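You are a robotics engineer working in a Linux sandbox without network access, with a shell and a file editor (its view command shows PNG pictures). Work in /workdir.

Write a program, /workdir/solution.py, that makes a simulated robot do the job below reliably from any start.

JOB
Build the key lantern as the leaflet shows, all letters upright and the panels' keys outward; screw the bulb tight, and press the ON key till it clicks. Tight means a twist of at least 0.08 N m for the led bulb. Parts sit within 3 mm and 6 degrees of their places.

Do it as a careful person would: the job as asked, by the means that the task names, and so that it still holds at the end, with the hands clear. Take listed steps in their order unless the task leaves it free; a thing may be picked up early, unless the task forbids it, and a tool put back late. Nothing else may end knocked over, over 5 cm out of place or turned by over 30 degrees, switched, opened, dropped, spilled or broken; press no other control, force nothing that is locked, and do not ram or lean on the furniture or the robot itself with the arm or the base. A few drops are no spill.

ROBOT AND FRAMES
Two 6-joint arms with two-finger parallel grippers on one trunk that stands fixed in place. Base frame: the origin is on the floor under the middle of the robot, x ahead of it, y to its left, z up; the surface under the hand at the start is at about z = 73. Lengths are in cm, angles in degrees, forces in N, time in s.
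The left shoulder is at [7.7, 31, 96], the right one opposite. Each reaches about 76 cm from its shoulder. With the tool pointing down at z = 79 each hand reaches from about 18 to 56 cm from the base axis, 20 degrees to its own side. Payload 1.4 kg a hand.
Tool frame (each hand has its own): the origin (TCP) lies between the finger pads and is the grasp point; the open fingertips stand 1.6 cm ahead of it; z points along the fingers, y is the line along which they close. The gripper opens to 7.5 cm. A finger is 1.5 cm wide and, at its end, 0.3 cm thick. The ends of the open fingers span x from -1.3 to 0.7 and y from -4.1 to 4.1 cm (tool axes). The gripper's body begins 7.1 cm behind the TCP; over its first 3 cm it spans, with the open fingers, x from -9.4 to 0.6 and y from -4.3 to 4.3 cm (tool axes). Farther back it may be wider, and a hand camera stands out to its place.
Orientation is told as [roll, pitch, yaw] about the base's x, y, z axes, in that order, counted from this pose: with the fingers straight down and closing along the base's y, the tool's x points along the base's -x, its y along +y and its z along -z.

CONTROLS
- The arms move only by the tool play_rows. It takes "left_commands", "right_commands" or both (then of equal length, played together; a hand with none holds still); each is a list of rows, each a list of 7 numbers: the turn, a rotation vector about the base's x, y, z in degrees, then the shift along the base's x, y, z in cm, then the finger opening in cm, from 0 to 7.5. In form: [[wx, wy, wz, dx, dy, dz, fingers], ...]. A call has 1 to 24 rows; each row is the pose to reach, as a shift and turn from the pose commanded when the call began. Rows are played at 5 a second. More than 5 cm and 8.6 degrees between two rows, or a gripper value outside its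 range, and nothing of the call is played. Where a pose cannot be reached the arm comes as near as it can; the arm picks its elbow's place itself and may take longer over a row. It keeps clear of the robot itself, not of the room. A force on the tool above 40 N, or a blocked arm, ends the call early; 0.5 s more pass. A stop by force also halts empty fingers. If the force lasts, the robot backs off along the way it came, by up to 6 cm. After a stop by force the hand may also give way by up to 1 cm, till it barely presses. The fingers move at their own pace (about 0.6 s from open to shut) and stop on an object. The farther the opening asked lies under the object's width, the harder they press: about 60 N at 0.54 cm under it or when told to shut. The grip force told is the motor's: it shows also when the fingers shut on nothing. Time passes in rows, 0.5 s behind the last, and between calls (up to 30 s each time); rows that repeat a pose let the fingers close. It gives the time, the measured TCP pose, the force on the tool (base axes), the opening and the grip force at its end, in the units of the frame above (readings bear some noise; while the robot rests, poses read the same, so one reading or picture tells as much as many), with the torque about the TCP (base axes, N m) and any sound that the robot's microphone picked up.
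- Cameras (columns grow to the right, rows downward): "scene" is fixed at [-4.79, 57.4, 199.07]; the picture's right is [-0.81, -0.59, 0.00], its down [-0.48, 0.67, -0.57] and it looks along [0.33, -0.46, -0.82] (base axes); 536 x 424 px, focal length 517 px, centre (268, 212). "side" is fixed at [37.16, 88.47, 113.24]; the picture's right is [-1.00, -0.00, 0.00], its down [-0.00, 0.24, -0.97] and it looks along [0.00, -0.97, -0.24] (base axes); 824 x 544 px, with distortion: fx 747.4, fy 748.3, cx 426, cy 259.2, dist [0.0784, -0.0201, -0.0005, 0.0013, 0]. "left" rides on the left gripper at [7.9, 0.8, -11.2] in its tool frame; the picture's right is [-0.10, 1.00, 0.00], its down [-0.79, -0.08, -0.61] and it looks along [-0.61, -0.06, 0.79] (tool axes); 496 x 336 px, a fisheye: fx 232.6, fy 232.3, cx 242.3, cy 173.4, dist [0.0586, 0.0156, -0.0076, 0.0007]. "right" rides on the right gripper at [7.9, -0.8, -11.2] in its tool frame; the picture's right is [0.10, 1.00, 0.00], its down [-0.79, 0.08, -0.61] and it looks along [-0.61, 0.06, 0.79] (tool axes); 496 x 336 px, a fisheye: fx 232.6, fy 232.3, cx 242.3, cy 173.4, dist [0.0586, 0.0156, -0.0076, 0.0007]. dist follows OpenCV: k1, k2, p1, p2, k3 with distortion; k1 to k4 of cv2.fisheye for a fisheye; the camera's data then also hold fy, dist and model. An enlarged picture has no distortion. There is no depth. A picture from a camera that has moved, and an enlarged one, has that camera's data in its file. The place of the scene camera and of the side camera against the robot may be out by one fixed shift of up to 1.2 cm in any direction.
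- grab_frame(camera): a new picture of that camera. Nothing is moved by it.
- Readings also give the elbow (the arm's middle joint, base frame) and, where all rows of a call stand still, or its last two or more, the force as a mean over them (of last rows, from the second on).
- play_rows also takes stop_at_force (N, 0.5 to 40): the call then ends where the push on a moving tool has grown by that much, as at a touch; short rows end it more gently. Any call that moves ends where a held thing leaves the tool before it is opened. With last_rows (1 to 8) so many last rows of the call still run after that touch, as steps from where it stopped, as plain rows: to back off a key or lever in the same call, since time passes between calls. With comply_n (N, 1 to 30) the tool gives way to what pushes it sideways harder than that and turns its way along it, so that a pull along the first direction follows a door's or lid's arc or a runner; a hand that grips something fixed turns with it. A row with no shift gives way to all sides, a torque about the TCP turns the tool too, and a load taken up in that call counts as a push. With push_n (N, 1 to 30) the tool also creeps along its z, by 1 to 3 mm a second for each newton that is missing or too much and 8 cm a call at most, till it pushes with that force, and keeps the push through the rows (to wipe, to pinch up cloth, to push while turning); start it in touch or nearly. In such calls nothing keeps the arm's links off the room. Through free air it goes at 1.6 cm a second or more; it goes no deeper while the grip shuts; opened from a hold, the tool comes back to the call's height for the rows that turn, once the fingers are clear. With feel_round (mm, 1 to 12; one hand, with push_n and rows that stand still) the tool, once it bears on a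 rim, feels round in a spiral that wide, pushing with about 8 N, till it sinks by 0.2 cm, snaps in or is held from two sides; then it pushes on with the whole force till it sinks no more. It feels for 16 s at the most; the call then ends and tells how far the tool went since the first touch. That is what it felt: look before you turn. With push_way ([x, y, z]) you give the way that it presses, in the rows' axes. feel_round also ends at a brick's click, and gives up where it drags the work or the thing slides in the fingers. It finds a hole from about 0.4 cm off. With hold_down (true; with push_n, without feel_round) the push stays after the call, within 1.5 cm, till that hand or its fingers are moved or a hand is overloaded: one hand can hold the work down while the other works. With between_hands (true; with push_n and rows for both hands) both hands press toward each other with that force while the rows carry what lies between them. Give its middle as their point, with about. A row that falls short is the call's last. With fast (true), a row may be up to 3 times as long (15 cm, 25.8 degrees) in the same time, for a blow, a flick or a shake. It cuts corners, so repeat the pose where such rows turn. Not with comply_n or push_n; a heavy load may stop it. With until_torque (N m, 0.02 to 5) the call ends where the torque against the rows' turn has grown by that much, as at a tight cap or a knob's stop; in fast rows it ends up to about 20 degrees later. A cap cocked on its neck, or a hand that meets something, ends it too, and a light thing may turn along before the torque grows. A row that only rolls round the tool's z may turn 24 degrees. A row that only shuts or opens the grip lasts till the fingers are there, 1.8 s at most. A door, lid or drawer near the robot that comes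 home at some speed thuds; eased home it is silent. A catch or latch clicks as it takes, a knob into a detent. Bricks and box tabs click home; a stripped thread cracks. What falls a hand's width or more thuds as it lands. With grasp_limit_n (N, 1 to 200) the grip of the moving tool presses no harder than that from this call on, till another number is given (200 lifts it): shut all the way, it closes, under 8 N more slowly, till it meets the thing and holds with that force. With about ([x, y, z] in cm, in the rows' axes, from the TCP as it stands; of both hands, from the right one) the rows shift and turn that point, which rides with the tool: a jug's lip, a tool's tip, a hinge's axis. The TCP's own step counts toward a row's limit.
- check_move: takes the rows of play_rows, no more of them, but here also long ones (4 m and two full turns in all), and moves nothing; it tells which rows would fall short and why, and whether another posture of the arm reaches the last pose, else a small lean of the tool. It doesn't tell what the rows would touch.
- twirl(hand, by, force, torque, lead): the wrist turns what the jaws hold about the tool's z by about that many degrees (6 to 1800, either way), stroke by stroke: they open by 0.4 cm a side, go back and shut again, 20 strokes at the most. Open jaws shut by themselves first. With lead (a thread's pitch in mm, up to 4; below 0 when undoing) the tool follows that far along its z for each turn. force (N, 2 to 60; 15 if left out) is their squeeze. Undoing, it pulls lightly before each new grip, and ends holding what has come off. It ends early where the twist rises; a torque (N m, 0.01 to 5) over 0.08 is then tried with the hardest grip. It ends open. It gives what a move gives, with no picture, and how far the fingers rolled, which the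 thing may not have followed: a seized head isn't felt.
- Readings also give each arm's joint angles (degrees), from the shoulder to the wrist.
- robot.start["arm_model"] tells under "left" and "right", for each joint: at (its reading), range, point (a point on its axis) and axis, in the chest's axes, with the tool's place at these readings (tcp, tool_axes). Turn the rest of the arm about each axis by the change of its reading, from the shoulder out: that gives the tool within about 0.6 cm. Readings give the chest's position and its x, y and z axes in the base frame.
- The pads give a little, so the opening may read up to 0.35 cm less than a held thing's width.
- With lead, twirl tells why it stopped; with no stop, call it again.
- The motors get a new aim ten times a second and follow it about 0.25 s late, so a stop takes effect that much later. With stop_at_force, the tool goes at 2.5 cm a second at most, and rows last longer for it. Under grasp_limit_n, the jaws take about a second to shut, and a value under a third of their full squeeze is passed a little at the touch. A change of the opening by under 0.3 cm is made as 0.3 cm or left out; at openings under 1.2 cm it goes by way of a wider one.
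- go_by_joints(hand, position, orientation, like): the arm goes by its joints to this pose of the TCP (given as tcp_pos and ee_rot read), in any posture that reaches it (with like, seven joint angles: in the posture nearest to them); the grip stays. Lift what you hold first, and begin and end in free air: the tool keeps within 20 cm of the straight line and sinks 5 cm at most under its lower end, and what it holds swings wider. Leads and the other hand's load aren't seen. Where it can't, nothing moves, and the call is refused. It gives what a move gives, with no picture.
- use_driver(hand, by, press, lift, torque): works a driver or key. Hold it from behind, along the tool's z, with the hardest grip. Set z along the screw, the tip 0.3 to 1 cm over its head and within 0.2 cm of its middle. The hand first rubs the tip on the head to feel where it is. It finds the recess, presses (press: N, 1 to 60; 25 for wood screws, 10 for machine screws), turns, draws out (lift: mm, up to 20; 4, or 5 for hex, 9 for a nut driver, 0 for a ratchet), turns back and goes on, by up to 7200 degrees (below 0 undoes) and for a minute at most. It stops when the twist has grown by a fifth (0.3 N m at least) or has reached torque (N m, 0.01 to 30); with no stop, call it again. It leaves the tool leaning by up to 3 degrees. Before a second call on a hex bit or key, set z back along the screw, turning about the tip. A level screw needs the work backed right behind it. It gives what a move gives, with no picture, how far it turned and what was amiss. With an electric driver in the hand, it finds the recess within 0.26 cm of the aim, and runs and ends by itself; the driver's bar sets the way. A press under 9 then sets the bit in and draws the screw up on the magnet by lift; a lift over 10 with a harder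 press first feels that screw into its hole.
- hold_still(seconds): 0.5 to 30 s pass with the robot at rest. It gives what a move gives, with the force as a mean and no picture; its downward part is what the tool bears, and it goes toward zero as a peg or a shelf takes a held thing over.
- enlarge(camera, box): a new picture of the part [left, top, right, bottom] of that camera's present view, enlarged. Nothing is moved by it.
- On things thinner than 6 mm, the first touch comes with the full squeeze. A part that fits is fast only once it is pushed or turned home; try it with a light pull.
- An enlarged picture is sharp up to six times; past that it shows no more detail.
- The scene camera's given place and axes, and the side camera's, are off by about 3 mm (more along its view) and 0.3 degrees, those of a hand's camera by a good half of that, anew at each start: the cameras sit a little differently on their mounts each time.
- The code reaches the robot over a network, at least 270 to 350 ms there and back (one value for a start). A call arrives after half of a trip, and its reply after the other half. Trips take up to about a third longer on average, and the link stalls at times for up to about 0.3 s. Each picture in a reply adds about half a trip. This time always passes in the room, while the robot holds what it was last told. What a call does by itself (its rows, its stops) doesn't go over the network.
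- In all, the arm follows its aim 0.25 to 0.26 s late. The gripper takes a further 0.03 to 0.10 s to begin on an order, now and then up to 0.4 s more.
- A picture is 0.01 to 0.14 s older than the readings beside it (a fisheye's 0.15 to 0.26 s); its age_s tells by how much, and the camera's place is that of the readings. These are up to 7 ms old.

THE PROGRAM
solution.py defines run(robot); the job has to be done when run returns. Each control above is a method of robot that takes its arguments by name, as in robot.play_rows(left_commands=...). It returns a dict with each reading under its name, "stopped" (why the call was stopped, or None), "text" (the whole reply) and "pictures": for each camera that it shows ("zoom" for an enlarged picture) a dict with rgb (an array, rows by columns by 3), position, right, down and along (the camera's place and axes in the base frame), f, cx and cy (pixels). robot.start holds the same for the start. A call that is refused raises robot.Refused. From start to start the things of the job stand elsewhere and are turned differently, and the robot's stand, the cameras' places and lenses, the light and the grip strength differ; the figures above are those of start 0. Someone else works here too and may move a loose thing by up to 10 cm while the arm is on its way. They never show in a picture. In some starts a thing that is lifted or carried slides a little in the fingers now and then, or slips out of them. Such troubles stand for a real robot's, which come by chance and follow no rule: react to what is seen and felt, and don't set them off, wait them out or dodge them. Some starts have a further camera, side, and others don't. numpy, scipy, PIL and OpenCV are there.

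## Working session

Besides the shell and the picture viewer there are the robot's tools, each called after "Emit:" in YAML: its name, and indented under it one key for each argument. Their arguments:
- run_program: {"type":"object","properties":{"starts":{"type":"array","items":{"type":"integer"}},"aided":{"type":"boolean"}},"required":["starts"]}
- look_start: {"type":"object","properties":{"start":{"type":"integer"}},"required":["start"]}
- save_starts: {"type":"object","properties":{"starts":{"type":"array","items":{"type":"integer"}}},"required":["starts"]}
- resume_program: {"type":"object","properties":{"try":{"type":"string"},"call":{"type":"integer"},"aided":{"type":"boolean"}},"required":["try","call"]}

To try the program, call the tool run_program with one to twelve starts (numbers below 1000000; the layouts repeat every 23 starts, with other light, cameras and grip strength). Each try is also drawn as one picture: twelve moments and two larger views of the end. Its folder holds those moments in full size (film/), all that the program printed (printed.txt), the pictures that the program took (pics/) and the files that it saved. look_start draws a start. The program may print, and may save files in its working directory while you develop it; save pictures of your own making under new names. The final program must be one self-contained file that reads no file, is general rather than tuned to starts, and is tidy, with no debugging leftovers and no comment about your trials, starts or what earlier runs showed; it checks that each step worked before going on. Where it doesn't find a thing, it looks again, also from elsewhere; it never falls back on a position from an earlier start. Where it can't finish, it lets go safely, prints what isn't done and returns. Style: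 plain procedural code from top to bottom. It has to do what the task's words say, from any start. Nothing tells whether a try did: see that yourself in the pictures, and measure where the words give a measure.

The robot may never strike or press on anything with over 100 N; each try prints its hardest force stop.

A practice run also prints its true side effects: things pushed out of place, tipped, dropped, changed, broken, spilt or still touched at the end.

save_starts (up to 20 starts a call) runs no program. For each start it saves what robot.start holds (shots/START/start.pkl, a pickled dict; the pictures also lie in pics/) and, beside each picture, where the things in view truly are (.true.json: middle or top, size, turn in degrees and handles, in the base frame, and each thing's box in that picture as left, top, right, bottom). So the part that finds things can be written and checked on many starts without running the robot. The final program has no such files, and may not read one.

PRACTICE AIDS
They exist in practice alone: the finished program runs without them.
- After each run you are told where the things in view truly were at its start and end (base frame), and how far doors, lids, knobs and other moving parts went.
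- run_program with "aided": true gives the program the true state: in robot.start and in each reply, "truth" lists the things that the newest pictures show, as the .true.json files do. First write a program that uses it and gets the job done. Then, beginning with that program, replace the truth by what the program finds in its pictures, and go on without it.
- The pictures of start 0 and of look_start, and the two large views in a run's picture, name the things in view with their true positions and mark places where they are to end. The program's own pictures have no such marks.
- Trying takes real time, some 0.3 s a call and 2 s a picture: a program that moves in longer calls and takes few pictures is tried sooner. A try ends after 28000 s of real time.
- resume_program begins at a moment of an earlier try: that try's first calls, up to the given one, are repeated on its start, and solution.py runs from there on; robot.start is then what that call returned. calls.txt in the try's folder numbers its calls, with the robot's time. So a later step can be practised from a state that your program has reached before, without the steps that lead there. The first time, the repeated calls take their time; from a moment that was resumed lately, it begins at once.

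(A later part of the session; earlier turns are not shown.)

```bash
sed -n 560,1180p /tmp/s.py
```

```text
def scene_of(items):
    frames, bounds = (np.array(column, float) for column in zip(*items))
    return inverse(frames @ shift(*bounds[:, :3].T)), bounds[:, 3:]


def gaps(points, frame, size):
    """How far points lie outside one bound."""
    over = np.abs(points @ frame[:3, :3].T + frame[:3, 3]) - size[:3]
    x, y, z = np.moveaxis(over, -1, 0)
    flat = np.hypot(np.maximum(x, 0), np.maximum(y, 0)) + np.minimum(np.maximum(x, y), 0) - size[3]
    return np.hypot(np.maximum(flat, 0), np.maximum(z, 0)) + np.minimum(np.maximum(flat, z), 0)


def clearance(centres, radii, scene, enough=4.0):
    """The least gap between balls (last axis but one) and a scene, up to a gap that is enough."""
    shape, centres = centres.shape[:-1], centres.reshape(-1, 3)
    least, radii = np.full(len(centres), enough), np.broadcast_to(radii, shape).ravel()
    lowest = centres[:, 2] - radii - enough
    for frame, size in zip(*scene):
        middle = -frame[:3, 3] @ frame[:3, :3]
        extent = (size[:3] + (size[3], size[3], 0)) @ np.abs(frame[:3, :3])
        near = np.flatnonzero(lowest < middle[2] + extent[2])
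        for axis in (1, 0):
            near = near[np.abs(centres[near, axis] - middle[axis]) < extent[axis] + enough + radii[near]]
        least[near] = np.minimum(least[near], gaps(centres[near], frame, size) - radii[near])
    return least.reshape(shape).min(-1)


def skin(bounds):
    """Points on some bounds."""
    points = []
    for x, y, z, a, b, c, radius in bounds:
        for level in np.linspace(z - c, z + c, 2 + int(c)):
            points.append(circle(radius + a, level, x, y, 8) if radius else around(oblong(2 * a, 2 * b, level, x, y), 1 + int(max(a, b))))
    return np.concatenate(points)


def room_for(hand, joints, scene, opening, load=None):
    """The clearance of an arm in each posture, with a load given as points in the tool's frame."""
    centres, radii = arm_balls(hand, joints, opening)
    if load is not None:
        centres = np.concatenate([centres, carry(tool_at(hand, joints), load)], -2)
        radii = np.r_[radii, np.zeros(len(load))]
    return clearance(centres, radii, scene)


def reach(hand, poses):
    """The true joint angles for tool poses, and their margin to the arm's limits."""
    joints, stretch = backward(hand, inverse(base_of(hand)) @ poses)
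    read = joints - world.errors[hand][:6]
    return joints, np.minimum(np.minimum(read - LOWEST, HIGHEST - read).min(-1), stretch)


# ---------------------------------------------------------------- moving the arms

FRICTION = np.array([0.38, 1.2, 0.85, 0.85, 0.72, 0.75])
WEIGHTS = {"plinth": 4.5, "keycap": 0, "bulb": 0.15, "tube": 0.4, "post": 0.2, "panel": 0.6, "frame": 0.8, "roof": 0.7}


def read_pose(reply, hand):
    axes = Rotation.from_euler("xyz", reply[f"{hand}_ee_rot"], degrees=True).as_matrix()
    pose = shift(*reply[f"{hand}_tcp_pos"])
    pose[:3, :3] = axes
    return pose @ DOWN


def read_joints(reply, hand):
    return (backward(hand, read_pose(reply, hand))[0] + np.delete(reply[f"{hand}_joint angles"], 2)) / 2


def take_readings(reply):
    for hand, arm in world.arms.items():
        joints = read_joints(reply, hand)
        renew_slack(hand, np.maximum(np.abs(joints - arm.read) - 0.1, 0))
        arm.read, arm.width = joints, reply[f"{hand}_gripper_width"]
    world.notes["reply"] = reply
    world.notes["heard"] += "".join(line for line in reply["text"].splitlines() if line.startswith("heard"))
    return reply["stopped"] or ("out of reach" if "out of reach" in reply["text"] else None)


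def take_charge():
    """Makes the commanded poses known again, by commanding the poses that the arms are in."""
    for hand, arm in world.arms.items():
        arm.aim = np.clip(arm.read, LOWEST + 1, HIGHEST - 1)
        pose = forward(hand, arm.aim)
        angles = Rotation.from_matrix((pose @ DOWN)[:3, :3]).as_euler("xyz", degrees=True)
        try:
            take_readings(world.robot.go_by_joints(hand=hand, position=pose[:3, 3].tolist(), orientation=angles.tolist()))
        except world.robot.Refused:
            arm.aim = arm.read


def spaced(hand, corners, length, angle):
    """Postures along a way through corner postures, with steps no longer than given."""
    path = []
    for start, end in zip(corners, corners[1:]):
        poses = forward(hand, np.linspace(start, end, 7))
        far = norm(np.diff(poses[:, :3, 3], axis=0), axis=1).max() / length
        turned = norm(turn_of(poses[1:] @ inverse(poses[:-1])), axis=1).max() / angle
        path += list(np.linspace(start, end, 2 + int(6 * max(far, turned)))[1:])


def play(hand, aims, opening=None, **options):
    """Commands joint angles, one set a row. Returns why the arm stopped early, if it did."""
    arm = world.arms[hand]
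    arm.opening = arm.opening if opening is None else float(np.clip(opening, 0, 7.5))
    path = [arm.aim]
    for aim in np.clip(aims, LOWEST + 0.5, HIGHEST - 0.5):
        path += list(spaced(hand, [path[-1], aim], 4.9, 8.4))
    for first in range(1, len(path), 24):
        start, poses = forward(hand, arm.aim), forward(hand, path[first:first + 24])
        rows = np.c_[turn_of(poses @ inverse(start)), poses[:, :3, 3] - start[:3, 3], np.full(len(poses), arm.opening)]
        stopped = take_readings(world.robot.play_rows(**{f"{hand}_commands": rows.tolist()}, **options))
        arm.aim = path[first:first + 24][-1]
        if stopped:
            take_charge()
            return stopped
    return None


def aims_for(hand, path):
    """The commands that take the true joints along a path: ahead of it by each moving joint's friction."""
    arm = world.arms[hand]
    path = np.asarray(path, float)
    aims, push, last = [], np.zeros(6), joints_now(hand)
    for joints in path:
        moving = np.abs(joints - last) > 0.12
        push, last = np.where(moving, np.sign(joints - last), push), np.where(moving, joints, last)
        arm.side = np.where(push == 0, arm.side, push)
        lag = np.where(push > 0, arm.lag[0], np.where(push < 0, arm.lag[1], arm.lag.mean(0)))
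        aims.append(joints - joint_error(hand, joints) + arm.side * BACKLASH + lag)
    return np.array(aims)


def give(hand, joints, force, point):
    """How far each joint gives while the tool exerts a force at a point."""
    moves = jacobian(hand, joints)
    return np.degrees(np.degrees(force @ (moves[3:] + np.cross(moves[:3].T, point).T)) / 100 / STIFFNESS)


def bearing(hand, joints):
    """How far each joint gives under what the hand holds."""
    return sum((give(hand, joints, np.array([0, 0, WEIGHTS[kind(name)]]), carry(
        tool_at(hand, joints) @ inverse(where(hand)), [middle_of(name)])[0]) for name in children(hand)), np.zeros(6))


def drive(hand, path, opening=None, learn=False):
    """Moves along a path of true joint angles in free air. Slow moves teach the joints' friction."""
    arm, asked = world.arms[hand], np.abs(path[-1] - joints_now(hand))
    loads = np.linspace(bearing(hand, path[0]), bearing(hand, path[-1]), len(path))
    stopped = play(hand, aims_for(hand, path) + loads, opening)
    if stopped:
        raise Trouble(f"the {hand} arm was stopped: {stopped}")
    short = arm.side * (path[-1] - joints_now(hand))
    for joint in np.flatnonzero(learn & (asked > 0.3)):
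        side, way = arm.side[joint], int(arm.side[joint] < 0)
        lag = side * arm.lag[way, joint] + 0.8 * short[joint] - 0.5 * np.clip(short[joint], -0.35, 0.35)
        arm.lag[way, joint] = side * np.clip(lag, 0.3 * FRICTION[joint], 3 * FRICTION[joint])


def raised(hand, joints, count=120):
    """A posture, and random postures above and behind it."""
    pose, heading = tool_at(hand, joints), turn(z=(1 if hand == "right" else -1) * joints[0])
    up, back, pitch = (random.uniform(0, 1, (count, 3)) * random.uniform(0, 1, (count, 1)) * (24, 16, 40)).T
    poses = shift(*pose[:3, 3]) @ heading @ shift(-back, 0, up) @ turn(y=-pitch) @ inverse(heading) @ shift(*-pose[:3, 3]) @ pose
    found, margin = reach(hand, poses)
    return np.r_[[joints], found[margin > 2]]


def clear_way(hand, goal, widths, load):
    """Corner postures on a way to a goal that keeps clear of everything, with the fingers changing half way."""
    start, scene = joints_now(hand), obstacles(hand)
    ends = [room_for(hand, joints, scene, width, load) for joints, width in zip((start, goal), widths)]

    def crowding(way):
        """By which share the clearance falls short of one that grows from either end, at worst and in all."""
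        path = spaced(hand, way, 1.5, 5)
        steps, half = np.arange(1, len(path) + 1), len(path) // 2
        wanted = np.minimum(np.minimum(ends[0] + 0.3 * steps, ends[1] + 0.3 * steps[::-1]) - 0.4, 3)
        shares = np.concatenate([(wanted[part] - room_for(hand, path[part], scene, width, load)) / (2 + wanted[part].clip(0) / 3)
                                 for part, width in zip((slice(half + 1), slice(half, None)), widths)]).clip(0)
        return shares.max() + 0.05 * shares.sum()

    firsts, lasts = raised(hand, start), raised(hand, goal)
    ways = [(start, firsts[random.integers(len(firsts))], lasts[random.integers(len(lasts))], goal) for _ in range(250)]
    ways.sort(key=lambda way: np.abs(np.diff(way, axis=0) * (1, 1, 1, 0.7, 0.7, 0.5)).max(1).sum())
    least, best = np.inf, None
    for way in [(start, goal)] + ways[:20] + ways[20::4]:
        way = np.array([start] + [corner for corner in way[1:-1] if (corner != start).any() and (corner != goal).any()] + [goal])
        least, best = min((least, best), (crowding(way), way), key=lambda item: item[0])
        if least == 0:
            return best
    best = np.insert(best, (1, -1), (0.7 * best[[0, -1]] + 0.3 * best[[1, -2]]), 0)
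    for _ in range(400):
        if least < 0.1:
            break
        way, corner, step = best.copy(), random.integers(1, len(best) - 1), random.uniform(0.5, 4)
        way[corner], margin = reach(hand, tool_at(hand, way[corner]) @ shift(*random.normal(size=3) * step) @ turn(*random.normal(size=3) * 2 * step))
        if margin > 2:
            least, best = min((least, best), (crowding(way), way), key=lambda item: item[0])
    if least > 1.2:
        raise Trouble(f"no clear way for the {hand} arm")
    return best


def slowed(hand, path, opening, load):
    """The rows along a path of postures: the less room there is, the more of them."""
    room = room_for(hand, path, obstacles(hand), opening, load)
    counts = np.ceil(2.4 / np.maximum(np.minimum(room[1:], room[:-1]), 0.6)).astype(int)
    return np.concatenate([np.linspace(start, end, count + 1)[1:] for start, end, count in zip(path, path[1:], counts)])


def travel(hand, goal, opening=None):
    """Takes an arm and its load to a posture by a way that keeps clear of everything. Empty fingers move half way."""
    load = [carry(inverse(where(hand)) @ where(name), skin(SHAPES[name]["bounds"])) for name in load_of(hand)]
    load, opening = (np.concatenate(load), None) if load else (None, opening)
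    widths = (world.arms[hand].width, world.arms[hand].width if opening is None else opening)
    way = clear_way(hand, goal, widths, load)
    legs = [spaced(hand, leg, 4.2, 7.3) for leg in zip(way, way[1:])]
    path = np.concatenate([way[:1]] + [np.r_[leg, leg[-1:]] for leg in legs])
    half = (len(path) - 1) // 2 * (abs(widths[0] - widths[1]) > 0.3)
    if half:
        drive(hand, slowed(hand, path[:half + 1], widths[0], load))
    drive(hand, np.r_[slowed(hand, path[half:], widths[1], load), [goal, goal]], opening)


def straight(hand, pose, step=1.0):
    """Moves the tool to a pose in a straight line."""
    now = where(hand)
    count = 2 + int(max(norm(pose[:3, 3] - now[:3, 3]) / step, norm(turn_of(pose @ inverse(now))) / (3 * step)))
    shares = np.arange(1, count + 1) / count
    path, margin = reach(hand, between(now, pose, 1 - (1 - shares) ** 1.4))
    if margin.min() < 0:
        raise Trouble(f"the {hand} arm cannot reach")
    drive(hand, path, learn=True)


def backed(tools, distance, along):
    """Tool poses moved back along their fingers, or else up."""
    return tools @ shift(z=-distance) if along else shift(z=distance) @ tools


def lift(hand, height, along=False):
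    """Raises the tool, or draws it back along its fingers, as straight as the joints' limits allow."""
    shares = np.linspace(0, 1, 3 + int(height))[1:]
    drive(hand, reach(hand, backed(where(hand), height * (1 - (1 - shares) ** 1.4), along))[0])


def settle(hand, pose, tolerance=0.2):
    """Goes straight to a pose, and on until the readings agree."""
    for _ in range(3):
        straight(hand, pose)
        if norm(where(hand)[:3, 3] - pose[:3, 3]) < tolerance:
            break


def relax(hand):
    """Takes the push off an arm and leaves it where it is."""
    arm = world.arms[hand]
    play(hand, [arm.read + arm.lag.mean(0)] * 2)


def fingers(hand, opening, force=200):
    """Moves the fingers alone, with the arm relaxed, until they are there or press on something."""
    arm = world.arms[hand]
    for _ in range(3):
        play(hand, [arm.read + arm.lag.mean(0)] * 4, opening, grasp_limit_n=force)
        if abs(arm.width - arm.opening) < 0.3 or world.notes["reply"][f"{hand}_grip_force"] > 0.7 * min(force, 30):
            break


def camera_pose(picture):
    pose = shift(*picture["position"])
    pose[:3, :3] = Rotation.from_matrix(np.array([picture[key] for key in ("right", "down", "along")]).T).as_matrix()
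    return pose


def station(hand, far, bearing, pitch, height=98.0):
    """A posture above the table from which the camera looks down and outward."""
    pose = shift(*SHOULDER[:2], height) @ turn(z=bearing) @ shift(far) @ turn(y=-pitch) @ DOWN
    return reach(hand, MIRROR[hand] @ pose @ MIRROR[hand])[0]


def first_doubt(hand):
    """The covariance of an arm's errors. They leave the tool's position nearly right in the middle of its range."""
    joints = station(hand, 40, -10, 0, 80)
    moves = (adjoint(shift(*-forward(hand, joints)[:3, 3])) @ jacobian(hand, joints))[3:]
    ties = np.eye(21)
    ties[18:, :12] = -np.c_[moves, moves * gravity(joints)]
    spread = np.r_[0.7, 0.7, 0.7, 3, 3, 3, np.full(6, 0.7), SLACK, np.full(3, 0.4)]
    return ties * spread ** 2 @ ties.T


def wake_up(robot):
    world.robot, world.covariance = robot, np.zeros((SIZE, SIZE))
    world.notes.update(heard="", moved=[], tried=[])
    for hand in HANDS:
        joints, lens = read_joints(robot.start, hand), robot.start["pictures"][hand]
        mount = inverse(forward(hand, joints)) @ camera_pose(lens)
        world.arms[hand] = SimpleNamespace(read=joints, aim=joints, side=np.zeros(6), lag=np.array([FRICTION, -FRICTION]),
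                                           opening=7.5, width=7.5, mount=mount, lens=lens, table=BRIGHT_TABLE)
        world.errors[hand] = np.zeros(21)
        world.covariance[SLOTS[hand], SLOTS[hand]] = first_doubt(hand)
        assume(CAMERAS[hand], hand, mount, 0.25, 0.16)
< truncated lines 308-356 >
...qrt(1 - share), 0, count=36) @ axes[[1, 2, 0]]
        lines += [line for line in wires(ring)["lines"] if line[:, 2].min() > -0.65 * radius]
    return np.array(lines)


def hidden(points, eye, hulls):
    """Which points lie behind or in any of some convex hulls."""
    planes, starts = np.concatenate(hulls), np.cumsum([0] + [len(planes) for planes in hulls[:-1]])
    height = planes[:, :3] @ points.T + planes[:, 3:] + 0.03
    slope = planes[:, :3] @ (eye - points).T
    share = -height / np.where(np.abs(slope) < 1e-9, 1e-9, slope)
    enters = np.maximum.reduceat(np.where(slope < 0, share, 0), starts)
    leaves = np.minimum.reduceat(np.where(slope >= 0, share, 1), starts)
    return (np.maximum(enters, 0) < np.minimum(leaves, 1)).any(0)


def in_sight(hand, points, tool=None, skip=()):
    """Which points are hidden from a hand's camera by no thing and no hand, were the tool at a pose."""
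    tool = where(hand) if tool is None else tool
    eye, clear = (tool @ world.poses[CAMERAS[hand]])[:3, 3], np.ones(len(points), bool)
    blockers = [(tool if each == hand else where(each), hand_hulls(world.arms[each].width), 20) for each in HANDS]
    blockers += [(tool @ inverse(where(hand)) @ where(name) if name in load_of(hand) else where(name),
                  SHAPES[name]["hulls"], 20 if "board" in name else 13) for name in things() if name not in skip]
    for pose, hulls, size in blockers:
        back = inverse(pose)
        near = clear & (norm(np.cross(unit(points - eye), pose[:3, 3] - eye), axis=1) < size)
        if near.any():
            clear[near] = ~hidden(carry(back, points[near]), carry(back, [eye])[0], hulls)
    return clear


def in_camera(view, name):
    return inverse(where(CAMERAS[view["hand"]])) @ where(name)


def edge_samples(view, name):
    """Points along the visible edges of a thing: their places, directions and the length each stands for."""
    pose = in_camera(view, name)
    lines = outlines(SHAPES[name], inverse(pose)[:3, 3])
    ends = project(view, carry(pose, lines.reshape(-1, 3))).reshape(-1, 2, 2)
    pixels = norm(ends[:, 1] - ends[:, 0], axis=1)
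    counts = np.clip(np.ceil(pixels / 8), 1, 150).astype(int) * (pixels > 2)
    index = np.repeat(np.arange(len(lines)), counts)
    shares = (np.arange(len(index)) - np.repeat(np.cumsum(counts) - counts, counts) + 0.5) / counts[index]
    spans = (lines[:, 1] - lines[:, 0])[index]
    points = lines[index, 0] + shares[:, None] * spans
    seen = carry(pose, points)
    at = project(view, seen)
    keep = (seen[:, 2] > 3) & (at > 4).all(1) & (at < np.array(view["rgb"].shape[1::-1]) - 4).all(1)
    keep[keep] = in_sight(view["hand"], carry(where(name), points[keep]))
    return points[keep], unit(spans[keep]), (norm(spans, axis=1) / counts[index])[keep]


def imaged(view, pose, points, directions):
    """Where edge points show, their edges' normals, and how the pixels move with the thing's twist."""
    seen = carry(pose, points)
    at = project(view, seen)
    slopes = np.stack([project(view, seen + 0.001 * axis) - at for axis in pose[:3, :3].T], -1) / 0.001
    along = unit(np.einsum("nij,nj->ni", slopes, directions))
    return at, along[:, ::-1] * (1, -1), np.concatenate([np.cross(points[:, None], slopes), slopes], -1)


def nearest_edges(view, at, normals, span):
    """How far along each normal the likeliest edge lies, and how sure it is."""
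    steps, profile = np.arange(-span - 2, span + 3), 0
    for side in (-1.5, 0, 1.5):
        grid = ((at + side * normals[:, ::-1] * (1, -1))[:, None] + steps[:, None] * normals[:, None] - 0.5).astype(np.float32)
        profile = profile + cv2.remap(view["image"], grid, None, cv2.INTER_LINEAR, borderMode=cv2.BORDER_REPLICATE) / 3
    slope = norm(profile[:, 2:] - profile[:, :-2], axis=2) / 2
    before, here, after = slope[:, :-2], slope[:, 1:-1], slope[:, 2:]
    merit = ((here > before) & (here >= after)) * np.minimum(here, 4) * np.exp(-2 * (steps[2:-2] / span) ** 2)
    best = np.arange(len(at)), merit.argmax(1)
    a, b, c = before[best], here[best], after[best]
    offset = steps[2:-2][best[1]] + np.clip((a - c) / np.minimum(2 * (a - 2 * b + c), -1e-6), -0.5, 0.5)
    return offset, np.clip((b - 0.8) / 1.7, 0, 1) * (merit[best] > 0)


def edge_maps(view, radius):
    """For eight directions, how much of an edge of that direction lies within a radius of each pixel."""
    maps = view["maps"]
    if 0 not in maps:
        x, y = (cv2.Sobel(view["image"], cv2.CV_32F, *order) / 8 for order in ((1, 0), (0, 1)))
        xx, xy, yy = (cv2.GaussianBlur((a * b).sum(2), (0, 0), 1.0) for a, b in ((x, x), (x, y), (y, y)))
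        maps[0] = []
        for angle in np.arange(8) * np.pi / 8:
            across = np.maximum(np.cos(angle) ** 2 * xx + np.sin(2 * angle) * xy + np.sin(angle) ** 2 * yy, 0)
            strength = np.sqrt(across) - 1.3 * np.sqrt(np.maximum(xx + yy - across, 0))
            maps[0].append(np.clip((strength - 0.6) / 2.5, 0, 1).astype(np.float32))
    if radius not in maps:
        box = np.ones((radius + 1, radius + 1), np.uint8)
        maps[radius] = np.array([cv2.blur(cv2.dilate(item, box), box.shape) for item in maps[0]])
    return maps[radius]


def hunt(view, at, normals, motion, covariance):
    """Searches the poses that a covariance allows, from coarse to fine, for the twist that fits edges best."""
    root = np.linalg.cholesky(covariance + 1e-10 * np.eye(6))
    some = random.permutation(len(at))[:300]
    at, moves = at[some], motion[some].reshape(-1, 6) @ root
    _, gains, axes = np.linalg.svd(moves / np.sqrt(len(at)), full_matrices=False)
    if gains[0] < 1.2:
        return np.zeros(6)
    bins = np.round(np.arctan2(normals[some, 1], normals[some, 0]) * 8 / np.pi).astype(int) % 8
    moves, (height, width) = (axes @ moves.T).astype(np.float32), view["image"].shape[:2]
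    radius = next((r for r in (2, 4, 8, 16) if np.prod(np.maximum(3 * gains / r, 1)) < 2000), 32)
    elite, spread = np.zeros((1, 6)), np.full(6, 1.3)
    for radius in [r for r in (32, 16, 8, 4, 2) if r <= radius] + [2]:
        count = 3000 if len(elite) == 1 else 1200
        trials = np.r_[elite, elite[random.integers(len(elite), size=count)] + random.normal(size=(count, 6)) * spread]
        x, y = np.moveaxis((at.astype(np.float32) + (trials.astype(np.float32) @ moves).reshape(len(trials), -1, 2)).astype(np.int32), -1, 0)
        fit = edge_maps(view, radius).ravel()[(bins * height + np.clip(y, 0, height - 1)) * width + np.clip(x, 0, width - 1)]
        elite = trials[np.argsort(0.003 * (trials ** 2).sum(1) - fit.mean(1))[:16]]
        spread = np.minimum(0.45 * radius / gains, 0.6)
    return root @ axes.T @ elite[0]


def match(view, names):
    """Fits things that move together to a picture and updates the filter.

    Returns the share of edges found, and as evidence the length of those found less that of those missed.
    """
    camera, prior = CAMERAS[view["hand"]], world.covariance
    samples = {name: edge_samples(view, name) for name in names}
    if sum(len(points) for points, _, _ in samples.values()) < 15:
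        return 0.0, -np.inf
    leader = relative_sensitivity(names[0], camera)
    doubt = leader @ prior @ leader.T
    moves = [(carry(link, points), directions @ link[:3, :3].T) for name, (points, directions, _) in samples.items()
             for link in [inverse(where(names[0])) @ where(name)]]
    twist = hunt(view, *imaged(view, in_camera(view, names[0]), *map(np.concatenate, zip(*moves))), doubt)
    moved = prior @ leader.T @ np.linalg.solve(doubt + 1e-10 * np.eye(6), twist)
    correct(moved)
    for step, span in enumerate((7, 5, 4, 3, 3)):
        if step in (0, 2):
            samples = {name: edge_samples(view, name) for name in names}
        rows, information, pull, found = [], [], [], []
        for name, (points, directions, lengths) in samples.items():
            if len(points):
                at, normals, motion = imaged(view, in_camera(view, name), points, directions)
                slopes = np.einsum("ni,nij->nj", normals, motion)
                offset, sure = nearest_edges(view, at, normals, span)
                noise = 0.35 ** 2 + 0.018 ** 2 * (slopes[:, 3:] ** 2).sum(1)
                weights = sure * lengths / 1.5 / noise / (1 + offset ** 2 / (noise + (span / 4) ** 2))
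                floor = np.eye(6) + (slopes.T * weights @ slopes) * np.r_[np.full(3, 0.001), np.full(3, 0.01)] ** 2
                information.append(np.linalg.solve(floor, slopes.T * weights @ slopes))
                pull.append(np.linalg.solve(floor, slopes.T @ (weights * offset)))
                rows.append(relative_sensitivity(name, camera))
                found.append(np.c_[sure * np.exp(-offset ** 2 / (2 * noise + 1.5)), lengths])
        if not rows:
            return 0.0, -np.inf
        weighted = np.concatenate([item @ row for item, row in zip(information, rows)])
        gain = prior @ np.concatenate(rows).T
        gain = gain @ np.linalg.inv(np.eye(len(weighted)) + weighted @ gain)
        change = gain @ (np.concatenate(pull) + weighted @ moved) - moved
        correct(change)
        moved = moved + change
    posterior = prior - gain @ weighted @ prior
    world.covariance = (posterior + posterior.T) / 2
    found, lengths = np.concatenate(found).T
    return np.average(found, weights=lengths), (found - 0.45) @ lengths


def confirm(view, names, least=0.4):
    """Matches things and keeps the result only if enough of their edges are there."""
    saved = snapshot()
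    quality = match(view, names)[0]
    if quality < least:
        restore(saved)
    return quality >= least


def on_its_twin(name):
    """Whether a post or panel has been fitted to another of its kind."""
    return any(kind(other) == kind(name) and norm(middle_of(other) - middle_of(name)) < 1.3 for other in things() if other != name)


def plausible(view, name):
    """Whether a thing can be where it has been fitted: a held one reaches between the pads, and the bulb shows pale."""
    if world.parents[name] in HANDS:
        pads = carry(inverse(world.poses[name]), [(x, 0, z) for x in (-0.6, 0.6) for z in (0, 0.8, 1.6)])
        if clearance(pads, 0.0, scene_of([(shift(), bounds) for bounds in SHAPES[name]["bounds"]])) > 0.4:
            return False
    return pale_globe(view) if name == "bulb" else not on_its_twin(name)


def refit(view, name, angle, length, frame=None, utmost=15):
    """Matches a thing that may have moved a little, or much more if that fits clearly better. Returns the quality."""
    saved, results = snapshot(), []
    for scale, handicap in ((1, 0), (4, 0.05), (12, 0.08)):
        restore(saved)
        loosen(name, np.minimum(np.multiply(angle, scale), utmost), np.multiply(length, scale), frame)
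        quality, evidence = match(view, [name])
        if not plausible(view, name) or np.isinf(evidence):
            quality, evidence = 0.0, -100.0
        results.append((evidence - handicap * (abs(evidence) + 12), quality, snapshot(), scale))
    _, quality, best, scale = max(results, key=lambda result: result[0])
    restore(best if quality > 0.45 else saved)
    return quality


def camera_tools(hand, target, distance, towards, spread, count):
    """Random tool poses from which a hand's camera sees a target from about one of some directions."""
    out = unit(np.resize(towards, (count, 3)) + random.normal(size=(count, 3)) * spread)
    aside = unit(np.cross(out, random.normal(size=(count, 3))))
    rays = shift(*(target + out * distance * random.uniform(0.9, 1.35, (count, 1))).T)
    rays[:, :3, :3] = np.stack([np.cross(out, aside), aside, -out], -1)
    tools = rays @ turn(y=random.uniform(12, 19, count)) @ turn(x=random.uniform(-12, 12, count))
    return tools @ shift(*-world.poses[CAMERAS[hand]][:3, 3])


def viewpoints(hand, target, distance, towards):
    """Free postures from which a hand's camera sees a target from about one of some directions, best first, and their costs."""
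    tools = camera_tools(hand, target, distance, towards, 0.5, 12000)
    out = unit((tools @ world.poses[CAMERAS[hand]])[:, :3, 3] - target)
    joints, margin = reach(hand, tools)
    costs = np.degrees(np.arccos((out @ towards.T).max(1))) + 0.25 * np.abs(joints - joints_now(hand)).max(1)
    order = np.argsort(costs)
    order = order[margin[order] > 5][:2500]
    order = order[room_for(hand, joints[order], obstacles(hand), 7.5) > 3] if len(order) else order
    order = np.r_[order[:30], order[30::len(order) // 70 + 1]]
    return list(zip(joints[order], costs[order]))


def go_and_view(hand, target, distance, towards, points, skip=()):
    """Takes a hand's camera to where it sees a target and most of some points, from farther off if it must."""
    best = (np.inf, None)
    for farther in (0, 6, 12):
        for joints, cost in viewpoints(hand, target, distance + farther, unit(np.reshape(towards, (-1, 3)))):
            unseen = 1 - in_sight(hand, points, tool_at(hand, joints), skip).mean()
            best = min(best, (cost + 150 * unseen + 4 * farther, joints), key=lambda item: item[0])
        if best[0] < 110:
            break
    if best[1] is None:
        raise Trouble(f"the {hand} camera finds no place to look from")
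    travel(hand, best[1], 7.5)


# ---------------------------------------------------------------- finding things

# Mean and spread of log(red / green), log(blue / green) and log(green), each less that of the table.
COLOURS = {"table": ((0, 0, -0.05), (0.045, 0.04, 0.22)), "walnut": ((0.16, 0.03, -0.62), (0.075, 0.055, 0.25)),
           "white": ((-0.11, 0.2, 0.08), (0.06, 0.06, 0.2)), "green": ((-0.16, 0.14, -0.5), (0.07, 0.045, 0.25)),
           "yellow": ((0.03, -0.44, -0.1), (0.07, 0.12, 0.2)), "beech": ((0.13, -0.18, -0.3), (0.055, 0.07, 0.3)),
           "brass": ((0.24, -0.7, -0.6), (0.12, 0.28, 0.35)), "red": ((0.8, 0.11, -1.0), (0.22, 0.1, 0.45)),
           "gray": ((-0.11, 0.27, -1.2), (0.08, 0.06, 0.5)), "lemon": ((-0.12, -0.13, 0.2), (0.05, 0.08, 0.15))}
BRIGHT_TABLE = np.array([5.44, 5.3, 5.06])
AREA = np.array([(20, -68), (70, 58)])
STATIONS = np.array([(23, -30, 4), (22, 10, 4), (43, 12, 12), (46, -32, 14)])  # reach, bearing and pitch of the tool
HEADINGS = turn(z=np.arange(0, 360, 30))

# The turns after which a thing looks nearly the same.
LIKENESSES = {"plinth": shift(y=-1.6) @ QUARTERS @ shift(y=1.6), "keycap": QUARTERS,
              "panel": products(shift(z=5.5), turn(y=[0, 180]), shift(z=-5.5), QUARTERS[::2]),
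              "post": products(shift(z=5.6), turn(x=[0, 180]), shift(z=-5.6), QUARTERS)}


def ground(points, skip=None):
    """The height of the table, board or plinth under some points."""
    heights = np.full(points.shape[:-1], TABLE)
    for name in SUPPORTS:
        if known(name) and name != skip:
            top = SHAPES[name]["bounds"][0]
            inside = (np.abs(carry(inverse(where(name)), points) - top[:3])[..., :2] < top[3:5]).all(-1)
            heights[inside] = where(name)[2, 3]
    return heights
```

```bash
sed -n 866,918p /tmp/s.py; echo ......; sed -n 1180,1545p /tmp/s.py
```

```text
        assume(CAMERAS[hand], hand, mount, 0.25, 0.16)
    take_charge()


# ---------------------------------------------------------------- matching edges

def project(lens, points):
    """Pixels for points in the camera's frame."""
    flat = points[..., :2] / np.maximum(points[..., 2:], 0.1)
    if lens.get("model") == "fisheye":
        radius = norm(points[..., :2], axis=-1, keepdims=True) + 1e-9
        angle = np.arctan2(radius, points[..., 2:])
        flat = points[..., :2] / radius * angle * np.polyval([*lens["dist"][::-1], 1], angle ** 2)
    return flat * (lens["f"], lens.get("fy", lens["f"])) + (lens["cx"], lens["cy"])


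def photograph(hand, target=None, radius=None):
    """A picture from a hand's camera, once that is still: all of its view, or a ball round a target enlarged."""
    arm = world.arms[hand]
    for _ in range(3):
        if target is None:
            picture = world.robot.grab_frame(camera=hand)["pictures"][hand]
        else:
            point, size = carry(inverse(where(CAMERAS[hand])), [target])[0], np.array(arm.lens["rgb"].shape[1::-1])
            half = np.clip(arm.lens["f"] * np.arctan(radius / norm(point)), 42, 130)
            middle = np.clip(project(arm.lens, point), half, size - half)
            box = np.r_[middle - half, middle + half].tolist()
            picture = world.robot.enlarge(camera=hand, box=box)["pictures"]["zoom"]
        tool, before = camera_pose(picture) @ inverse(arm.mount), forward(hand, arm.read)
        seen = backward(hand, tool)[0]
        arm.read = np.where(np.abs(seen - arm.read) < 0.15, (seen + arm.read) / 2, seen)
        if norm((tool - before)[:3, 3]) < 0.35:
            break
    image = cv2.GaussianBlur(8 * np.sqrt(picture["rgb"].astype(np.float32) + 4), (0, 0), 1.0)
    return {**picture, "hand": hand, "image": image, "maps": {}}


def outlines(form, eye):
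    """The sharp edges of a shape, with the outlines that its round parts show to an eye."""
    lines = list(form["lines"])
    for x, y, r0, z0, r1, z1 in form["cones"]:
        away = eye[:2] - (x, y)
        cosine = (r0 + (r1 - r0) / (z1 - z0) * (eye[2] - z0)) / max(norm(away), 1e-6)
        for side in (-1, 1) * bool(abs(cosine) < 1):
            angle = np.arctan2(away[1], away[0]) + side * np.arccos(cosine)
            lines.append([(x + r * np.cos(angle), y + r * np.sin(angle), z) for r, z in ((r0, z0), (r1, z1))])
    for radius in form["balls"]:
        share = (radius / norm(eye)) ** 2
        axes = np.linalg.svd(eye[None])[2]
        ring = share * eye + circle(radius * np.sqrt(1 - share), 0, count=36) @ axes[[1, 2, 0]]
        lines += [line for line in wires(ring)["lines"] if line[:, 2].min() > -0.65 * radius]
    return np.array(lines)

......


def sampled(view, image, points):
    """An image's values where points of the base frame show; its border stands for all that is out of view."""
    at = project(view, carry(inverse(where(CAMERAS[view["hand"]])), points))
    x, y = np.moveaxis(np.clip(at, 0, np.array(image.shape[1::-1]) - 1).astype(int), -1, 0)
    return image[y, x]


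def tones_of(logs):
    return np.stack([logs[..., 0] - logs[..., 1], logs[..., 2] - logs[..., 1], logs[..., 1]], -1)


def colour_odds(view):
    """For each colour, how likely each pixel is to have it. The table, even overexposed, is the reference."""
    logs, brightest = np.log(np.pad(view["rgb"][1:-1, 1:-1], ((1, 1), (1, 1), (0, 0))).astype(np.float32) + 8), np.log(260)
    table = sampled(view, logs, np.c_[random.uniform((32, -65), (68, 55), (4000, 2)), np.full(4000, TABLE)])
    table = table[(table[:, 1] > 4.4) & (table[:, 2] < table[:, 1] - 0.08)]
    table = np.median(table[table[:, 1] >= np.median(table[:, 1]) - 0.2], 0) if len(table) else BRIGHT_TABLE
    table = np.where(table < brightest, table, np.maximum(table, table[2] + (0.38, 0.24, 0)))
    world.arms[view["hand"]].table, odds, tones = table, {}, tones_of(logs)
    for colour, ((red, blue, green), spread) in COLOURS.items():
        mean = tones_of(np.minimum(table + green + (red, 0, blue), brightest))
        odds[colour] = np.exp(-0.5 * (((tones - mean) / spread) ** 2).sum(-1))
    odds["yellow"] += odds.pop("lemon")  # a panel's back under the light
    total = sum(odds.values()) + 0.01
    return {colour: (item / total).astype(np.float32) for colour, item in odds.items()}


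def colour_maps(view):
    """The colours' odds, less what belongs to known things. Others may lie on the flat ones, and a panel on any."""
    if "colours" not in view:
        view["colours"] = colour_odds(view)
    maps = {colour: item.copy() for colour, item in view["colours"].items()}
    for name in things():
        for index, bounds in enumerate(SHAPES[name]["bounds"]):
            points = carry(in_camera(view, name), skin([bounds + (0, 0, 0, 0.15, 0.15, 0.15, 0)]))
            if (points[:, 2] > 1).any():
                outline = cv2.convexHull(project(view, points[points[:, 2] > 1]).astype(np.int32))
                flat = name == "frame" or name in SUPPORTS and index == 0
                for colour in {SHAPES[name]["spots"][0][0]} | (set() if flat else set(maps) - {"yellow"}):
                    cv2.fillConvexPoly(maps[colour], outline, 0)
    return maps


def colour_scores(view, maps, name, poses):
    """How well a thing's colours fit a picture at each pose."""
    return sum(weight * sampled(view, maps[colour], carry(poses, points)).mean(1) for colour, weight, points in SHAPES[name]["spots"])


def tumbled(view, maps, name, pose):
    """Tilts, turns and lifts a rough pose at random until the colours of a thing that may lie anyhow fit best."""
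    points, best = SHAPES[name]["spots"][0][2], pose[None]
    middle, angles = shift(*points.mean(0)), (20, 20, 20) if name in PANELS else (5, 5, 0)
    ray = unit(where(CAMERAS[view["hand"]])[:3, 3] - (pose @ middle)[:3, 3])
    for step in np.geomspace(1, 0.1, 9):
        turns, moves, nearer = np.split(random.normal(size=(250, 7)) * step * (*angles, 1, 1, 1, 3), (3, 6), 1)
        poses = shift(*(moves + nearer * ray).T) @ best[random.integers(len(best), size=250)]
        poses = np.r_[best, poses @ middle @ turn(*turns.T) @ inverse(middle)]
        heights = carry(poses, points)[..., 2] - TABLE
        unlikely = heights.max(1) / (20 * angles[0]) + 0.3 * np.maximum(0.2 - heights.min(1), 0)
        best = poses[np.argsort(unlikely - colour_scores(view, maps, name, poses))[:8]]
    return best[0]


def guesses(view, name):
    """The two places where a thing's colours fit a wide picture best, each as likely resting poses."""
    maps, rests = colour_maps(view), np.array(RESTS[name][0])
    colour, _, points = SHAPES[name]["spots"][0]
    middle, size = points.mean(0), norm(points - points.mean(0), axis=1).max()

    def poses_of(trials):
        poses = turn(z=trials[:, 2]) @ rests[trials[:, 3].astype(int)]
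        poses[:, :2, 3] += trials[:, :2] - carry(poses, [middle])[:, 0, :2]
        poses[:, 2, 3] += TABLE if name in STANDING else ground(trials[:, :3])
        return poses

    def scores_of(trials):
        return colour_scores(view, maps, name, poses_of(trials))

    def refined(best, freedom):
        for step in (1.0, 0.5, 0.25):
            near = best + random.normal(size=(100, 4)) * step * (0.5 + size / 12, 0.5 + size / 12, freedom, 0)
            near = np.r_[[best], near]
            best = near[scores_of(near).argmax()]
        return best

    facing = name in STANDING and name != "plinth"
    low, high = ((64, -35), (90, 25)) if name == "leaflet" else AREA
    trials = np.c_[random.uniform(low, high, (40000, 2)), random.uniform(-1, 1, 40000) * (45 if facing else 180) - 90,
                   random.integers(len(rests), size=40000)]
    trials = trials[norm(trials[:, :2] - where(CAMERAS[view["hand"]])[:2, 3], axis=1) < 33 + size]
    probes = points[random.integers(len(points), size=(len(trials), 2))]
    trials = trials[sampled(view, maps[colour], carry(poses_of(trials), probes)).min(1) > 0.4][:4000]
    places = []
    while len(trials) and len(places) < 2:
        starts = trials[np.argsort(-scores_of(trials))[:4]]
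        best = max((refined(start, 5 + 50 / size) for start in starts), key=lambda trial: scores_of(trial[None])[0])
        if name in RACKED:
            poses = np.array([tumbled(view, maps, name, pose) for pose in poses_of(np.r_[starts, [best] * 4])])
        else:
            others = [(*best[:2], best[2] + yaw, rest) for rest in range(len(rests)) for yaw in range(0, 360, 30)]
            others = np.array([best] + [refined(np.array(other), 0) for other in others if size < 6])
            poses = poses_of(others[np.argsort(0.06 * others[:, 3] - scores_of(others))])
        scores = colour_scores(view, maps, name, poses)
        if scores.max() < 0.5:
            break
        places.append(poses[scores > 0.7 * scores.max()])
        trials = trials[norm(trials[:, :2] - best[:2], axis=1) > size + 2]
    return places


def recognise(view, name, poses, angle, length, parent=None, head_start=0):
    """Tries poses for a thing on a picture and keeps the best. Returns its quality, evidence and lead in evidence."""
    saved, results = snapshot(), []
    for pose in poses:
        restore(saved)
        assume(name, parent, inverse(where(parent)) @ pose, angle, length, where(parent) if parent in HANDS else None)
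        results.append((*match(view, [name] + children(name)), snapshot(), 0 if results else head_start))
    results.sort(key=lambda result: -result[1] - result[3])
    quality, evidence, best, _ = results[0]
    restore(best)
    return quality, evidence, evidence - max([0] + [result[1] for result in results[1:]])


def tones_at(view, points):
    return tones_of(np.log(sampled(view, view["rgb"], points) + 8.0) - world.arms[view["hand"]].table)


def rightly_coloured(view, name):
    """Whether enough of what shows of the keycap is red, or of a white thing bright and whiter than the table."""
    colour, _, points = SHAPES[name]["spots"][0]
    points = carry(where(name), points)
    tones = tones_at(view, points[in_sight(view["hand"], points, skip=[name])])
    if colour == "red":
        return np.sum(tones[:, 0] > 0.25) >= 0.4 * len(tones)
    white, table = (norm(((tones - COLOURS[key][0]) / COLOURS[key][1])[:, :2], axis=1) for key in ("white", "table"))
    return np.sum((white < table) & (tones[:, 2] > -0.4)) > len(tones) / 2


def pale_globe(view):
    """Whether the bulb shows pale all over where it is believed to be. The socket's brass collar has the same outline."""
    centre = where("bulb")[:3, 3]
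    axes = np.linalg.svd([where(CAMERAS[view["hand"]])[:3, 3] - centre])[2]
    points = centre + np.concatenate([circle(radius, 0, count=12) for radius in (0.5, 1, 1.4)]) @ axes[[1, 2, 0]]
    red, blue, _ = tones_at(view, points[in_sight(view["hand"], points, skip=["bulb", "plinth"])]).T
    return np.sum((red > 0.1) | (blue < -0.2)) < 6


def read_letters(view):
    """Turns the keycap's believed pose by quarters, where its letters fit clearly better so."""
    saved, pose = snapshot(), where("keycap")
    lead = recognise(view, "keycap", pose @ QUARTERS, 2, 0.1, world.parents["keycap"])[2]
    if lead < 1.2 or norm(turn_of(inverse(pose) @ where("keycap"))) < 45:
        restore(saved)


def identify(view, name, poses):
    """Fits the best of some rough poses, and then the best of its likenesses. Returns the quality, or 0 for no fit."""
    saved, tilt = snapshot(), RESTS[name][1]
    angle, length = ((tilt, tilt, 5), (2, 2, 0.05)) if name in STANDING else ((tilt, tilt, 11), (0.7, 0.7, 0.5))
    recognise(view, name, poses, angle, length)
    alike = where(name) @ LIKENESSES.get(kind(name), [np.eye(4)])
    alike = alike[np.argsort(norm(turn_of(inverse(poses[0]) @ alike), axis=1))]
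    restore(saved)
    quality, evidence, _ = recognise(view, name, alike, np.minimum(angle, 5), length, head_start=1.0)
    needed = min(1.5 * size_of(name), 25) + 9 * len(children(name)) * (name != "plinth")
    discoloured = name in ("keycap", "bulb", "tube") and not rightly_coloured(view, name)
    if quality < 0.58 or evidence < needed or discoloured or on_its_twin(name):
        restore(saved)
        return 0.0
    return quality


def lay_down(name):
    """Tells the filter that a loose thing's lowest points lie on what is under them."""
    points = carry(where(name), np.unique(np.reshape(SHAPES[name]["lines"], (-1, 3)), axis=0))
    points = np.r_[points, np.reshape([where(name)[:3, 3] - (0, 0, radius) for radius in SHAPES[name]["balls"]], (-1, 3))]
    heights = ground(points)
    spaces = points[:, 2] - heights
    low = np.flatnonzero((spaces < spaces.min() + 0.15) & (np.ptp(ground(points[:, None] + square(0.6, 0)), axis=1) == 0))
    under = [board for board in SUPPORTS if np.allclose(heights[low], where(board)[2, 3])] or [None]
    if -2 < spaces.min() < 0.7 and len(low):
        moves = sensitivity(name) - sensitivity(under[0])
        rows = moves[5] + np.outer(points[low, 1], moves[0]) - np.outer(points[low, 0], moves[1])
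        observe(rows, -spaces[low], np.full(len(low), 0.025 * np.sqrt(len(low))))


def search(wide, name):
    """Looks for a thing in a wide picture, and checks each likely place on an enlarged one."""
    for poses in guesses(wide, name):
        assume(name, None, poses[0], 1, 1)
        view = wide if name == "leaflet" else photograph(wide["hand"], middle_of(name), size_of(name) + 2)
        forget(name)
        if identify(view, name, poses[0] @ LIKENESSES[name] if name == "plinth" else poses):
            return True
    return False


def park(hand):
    goal = station(hand, 24, 50, 12, 100)
    if np.abs(joints_now(hand) - goal).max() > 8:
        travel(hand, goal)


def fill_racks():
    """The posts and panels stand in the racks of boards that are yet to be found."""
    for board in SUPPORTS[1:]:
        assume(board, None, shift(), 0, 0)
    for name, x, yaw in zip(POSTS, (-8.4, -2.8, 2.8, 8.4), (180, 90, 180, 270)):
        assume(name, "post board", shift(x, 8.73, 2.05) @ turn(z=yaw), 0.7, 0.1)
    for name, y in zip(PANELS, PANEL_ROWS):
        assume(name, "panel board", shift(-5, y) @ turn(x=2), 1.0, 0.12)
    for board in SUPPORTS[1:]:
        forget(board)


def review(view, skip=None):
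    """Fits every standing or lying thing that a picture shows, and returns the names of those that fit."""
    return [name for name in things() if world.parents[name] is None and name not in ("leaflet", skip)
            and confirm(view, [name] + [child for child in children(name) if child != skip], 0.55)]


def share_shown(view, name):
    """How much of a thing lies in a picture with nothing else in front of it."""
    points = carry(where(name), skin(SHAPES[name]["bounds"]))
    seen = carry(inverse(where(CAMERAS[view["hand"]])), points)
    at = project(view, seen)
    inside = (seen[:, 2] > 3) & (at > 0).all(1) & (at < view["rgb"].shape[1::-1]).all(1)
    return np.mean(inside & in_sight(view["hand"], points, skip=[name] + children(name)))


def look_round(hand, skip):
    """Makes sure that nobody has moved the things that stand or lie near a hand."""
    view = photograph(hand)
    for name in things():
        near = norm((middle_of(name) - where(hand)[:3, 3])[:2]) < 18 + size_of(name)
        if near and world.parents[name] is None and name not in ("leaflet", skip) and share_shown(view, name) > 0.4:
            saved = snapshot()
            quality, evidence = match(view, [name] + children(name))
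            restore(saved)
            if quality < 0.35 and np.isfinite(evidence) and world.notes["moved"].count(name) < 2:
                world.notes["moved"].append(name)
                raise Trouble(f"the {name} has been moved")


def find(names, first="right"):
    """Looks over the table with both hands, from other places each round, until the things are found."""
    for attempt in range(4):
        for hand in sorted(HANDS, key=lambda hand: hand != first):
            for far, bearing, pitch in STATIONS + random.normal(size=STATIONS.shape) * (2, 12, 0) * (attempt > 1):
                if all(map(known, names)):
                    break
                park(OTHER[hand])
                travel(hand, station(hand, far, bearing, pitch), 7.5 * (attempt % 3 < 2))
                view = photograph(hand)
                review(view)
                for name in names:
                    if not known(name) and (name in STANDING or all(map(known, SUPPORTS))):
                        search(view, name)
    missing = [name for name in names if not known(name)]
    if missing:
        raise Trouble("cannot find the " + ", ".join(missing))


def nearer_hand(point):
    return HANDS[int(point[1] < 0)]


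def resting(name):
    """The pose believed of a thing, and other ways in which it could rest there."""
    if size_of(name) > 5.5:
        return shift(z=(0, -1, 1) if name in RACKED else [0]) @ where(name)
    poses = products(HEADINGS, np.array(RESTS[name][0]))
    poses[:, :3, 3] += middle_of(name) - carry(poses, carry(inverse(where(name)), [middle_of(name)]))[:, 0]
    return np.r_[[where(name)], poses]


def close_view(name, towards=(0, 0, 1)):
    """Takes a camera to a thing and returns an enlarged picture of it."""
    middle = middle_of(name)
    hand = min(HANDS, key=lambda hand: (hand != nearer_hand(middle)) + 2 * (bool(load_of(hand)) and abs(middle[1]) < 20))
    park(OTHER[hand])
    points = carry(where(name), skin(SHAPES[name]["bounds"]))
    go_and_view(hand, middle, 19 + size_of(name), towards, points + unit(points - middle) * 0.5 + (0, 0, 0.5), [name] + children(name))
    return photograph(hand, middle, size_of(name) + 2.5)


def examine(name):
    """Makes sure on a close picture how a thing lies, and seeks it anew if it is gone."""
    for attempt in range(8):
        if not known(name):
            find([name])
        middle, parent, least = middle_of(name), world.parents[name], (0.78 if name in RACKED else 0.72) - 0.03 * attempt
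        view = close_view(name, carry(turn(z=110 * attempt), [(-0.35, -0.25, 1)])[0])
        review(view, name)
        if parent:
            saved, quality = snapshot(), refit(view, name, 1.0, 0.15)
            if quality > 0.55 and norm((middle_of(name) - middle) * (1, 1, 0.2 if parent == "plinth" else 1)) < 0.6:
                return
            restore(saved)
        else:
            quality = identify(view, name, resting(name))
            if quality > least and name in RACKED:
                view = close_view(name, carry(turn(z=110 * attempt + 130), [(-0.5, -0.4, 1)])[0])
                quality = refit(view, name, 1.5, 0.2) + 0.03
            if quality > least and share_shown(view, name) > 0.6 - 0.06 * attempt:
                if name not in STANDING:
                    lay_down(name)
                return
            if quality > 0.5:
                continue
        if attempt % 2:
            forget(name)
            if not search(photograph(view["hand"]), name):
                find([name], nearer_hand(middle))
    raise Trouble(f"cannot make out how the {name} lies")


def stripe(view, name, quarter):
    """How surely one face of a post shows the dark stripe of a groove, or below zero that it shows none."""
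    face = where(name) @ quarter
    points = carry(face, [(0.9, y, z) for y in (-0.58, 0, 0.58) for z in np.linspace(3, 10.8, 12)])
    left, middle, right = np.log(sampled(view, view["rgb"], points)[:, 1] + 8.0).reshape(3, -1)
    seen = in_sight(view["hand"], points, skip=[name]).reshape(3, -1).all(0)
    facing = unit(where(CAMERAS[view["hand"]])[:3, 3] - points.mean(0)) @ face[:3, 0]
    return (facing > 0.25) * np.clip((np.minimum(left, right) - middle) / 0.2 - 0.5, -1, 1)[seen].sum()


def rack_view(board, side):
    """A close picture of a board's rack from its front and one side, with all in it fitted."""
    for _ in range(3):
        view = close_view(board, where(board)[:3, :3] @ (side, -0.6, 1))
        if confirm(view, [board] + children(board), 0.55):
            return view
        examine(board)
    raise Trouble(f"cannot make out the rack on the {board}")


def read_posts():
    """Looks which way the posts' grooves face."""
    stripes = np.zeros((4, 4))
    for side in (-0.5, 0.5):
        view = rack_view("post board", side)
        stripes += [[stripe(view, name, quarter) for quarter in QUARTERS] for name in POSTS]
    for name, scores in zip(POSTS, stripes + np.roll(stripes, -1, 1)):
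        assume(name, "post board", world.poses[name] @ QUARTERS[np.argmax(scores + (6, 0, 0, 0))], 0.7, 0.1)


def read_panels():
    """Looks which way the panels' keys face, and which two panels are red."""
    hand, redness = rack_view("panel board", 0)["hand"], {}
    for name in PANELS:
        view, saved, pose = photograph(hand, middle_of(name) + (0, 0, 2), 6), snapshot(), where(name)
        lead = recognise(view, name, pose @ QUARTERS[::2], 0.7, 0.1, "panel board")[2]
        if lead < 8:
            restore(saved)
        keys = carry(where(name), [(x, -0.8, z) for x in (-2.9, -1, 1, 2.9) for z in (5.5, 7.5, 8.1)])
        redness[name] = np.average(tones_at(view, keys)[:, 0], weights=0.01 + in_sight(hand, keys, skip=[name]))
    world.notes["red"] = sorted(PANELS, key=redness.get)[2:]


# ---------------------------------------------------------------- choosing grips and places

def pinches(name, width, points, spins, tilts, depths, gaps, force, leans=(np.eye(4),), beside=()):
    """Tool poses on a thing. Its points lie at a depth along the fingers, which tilt about their closing line.
```

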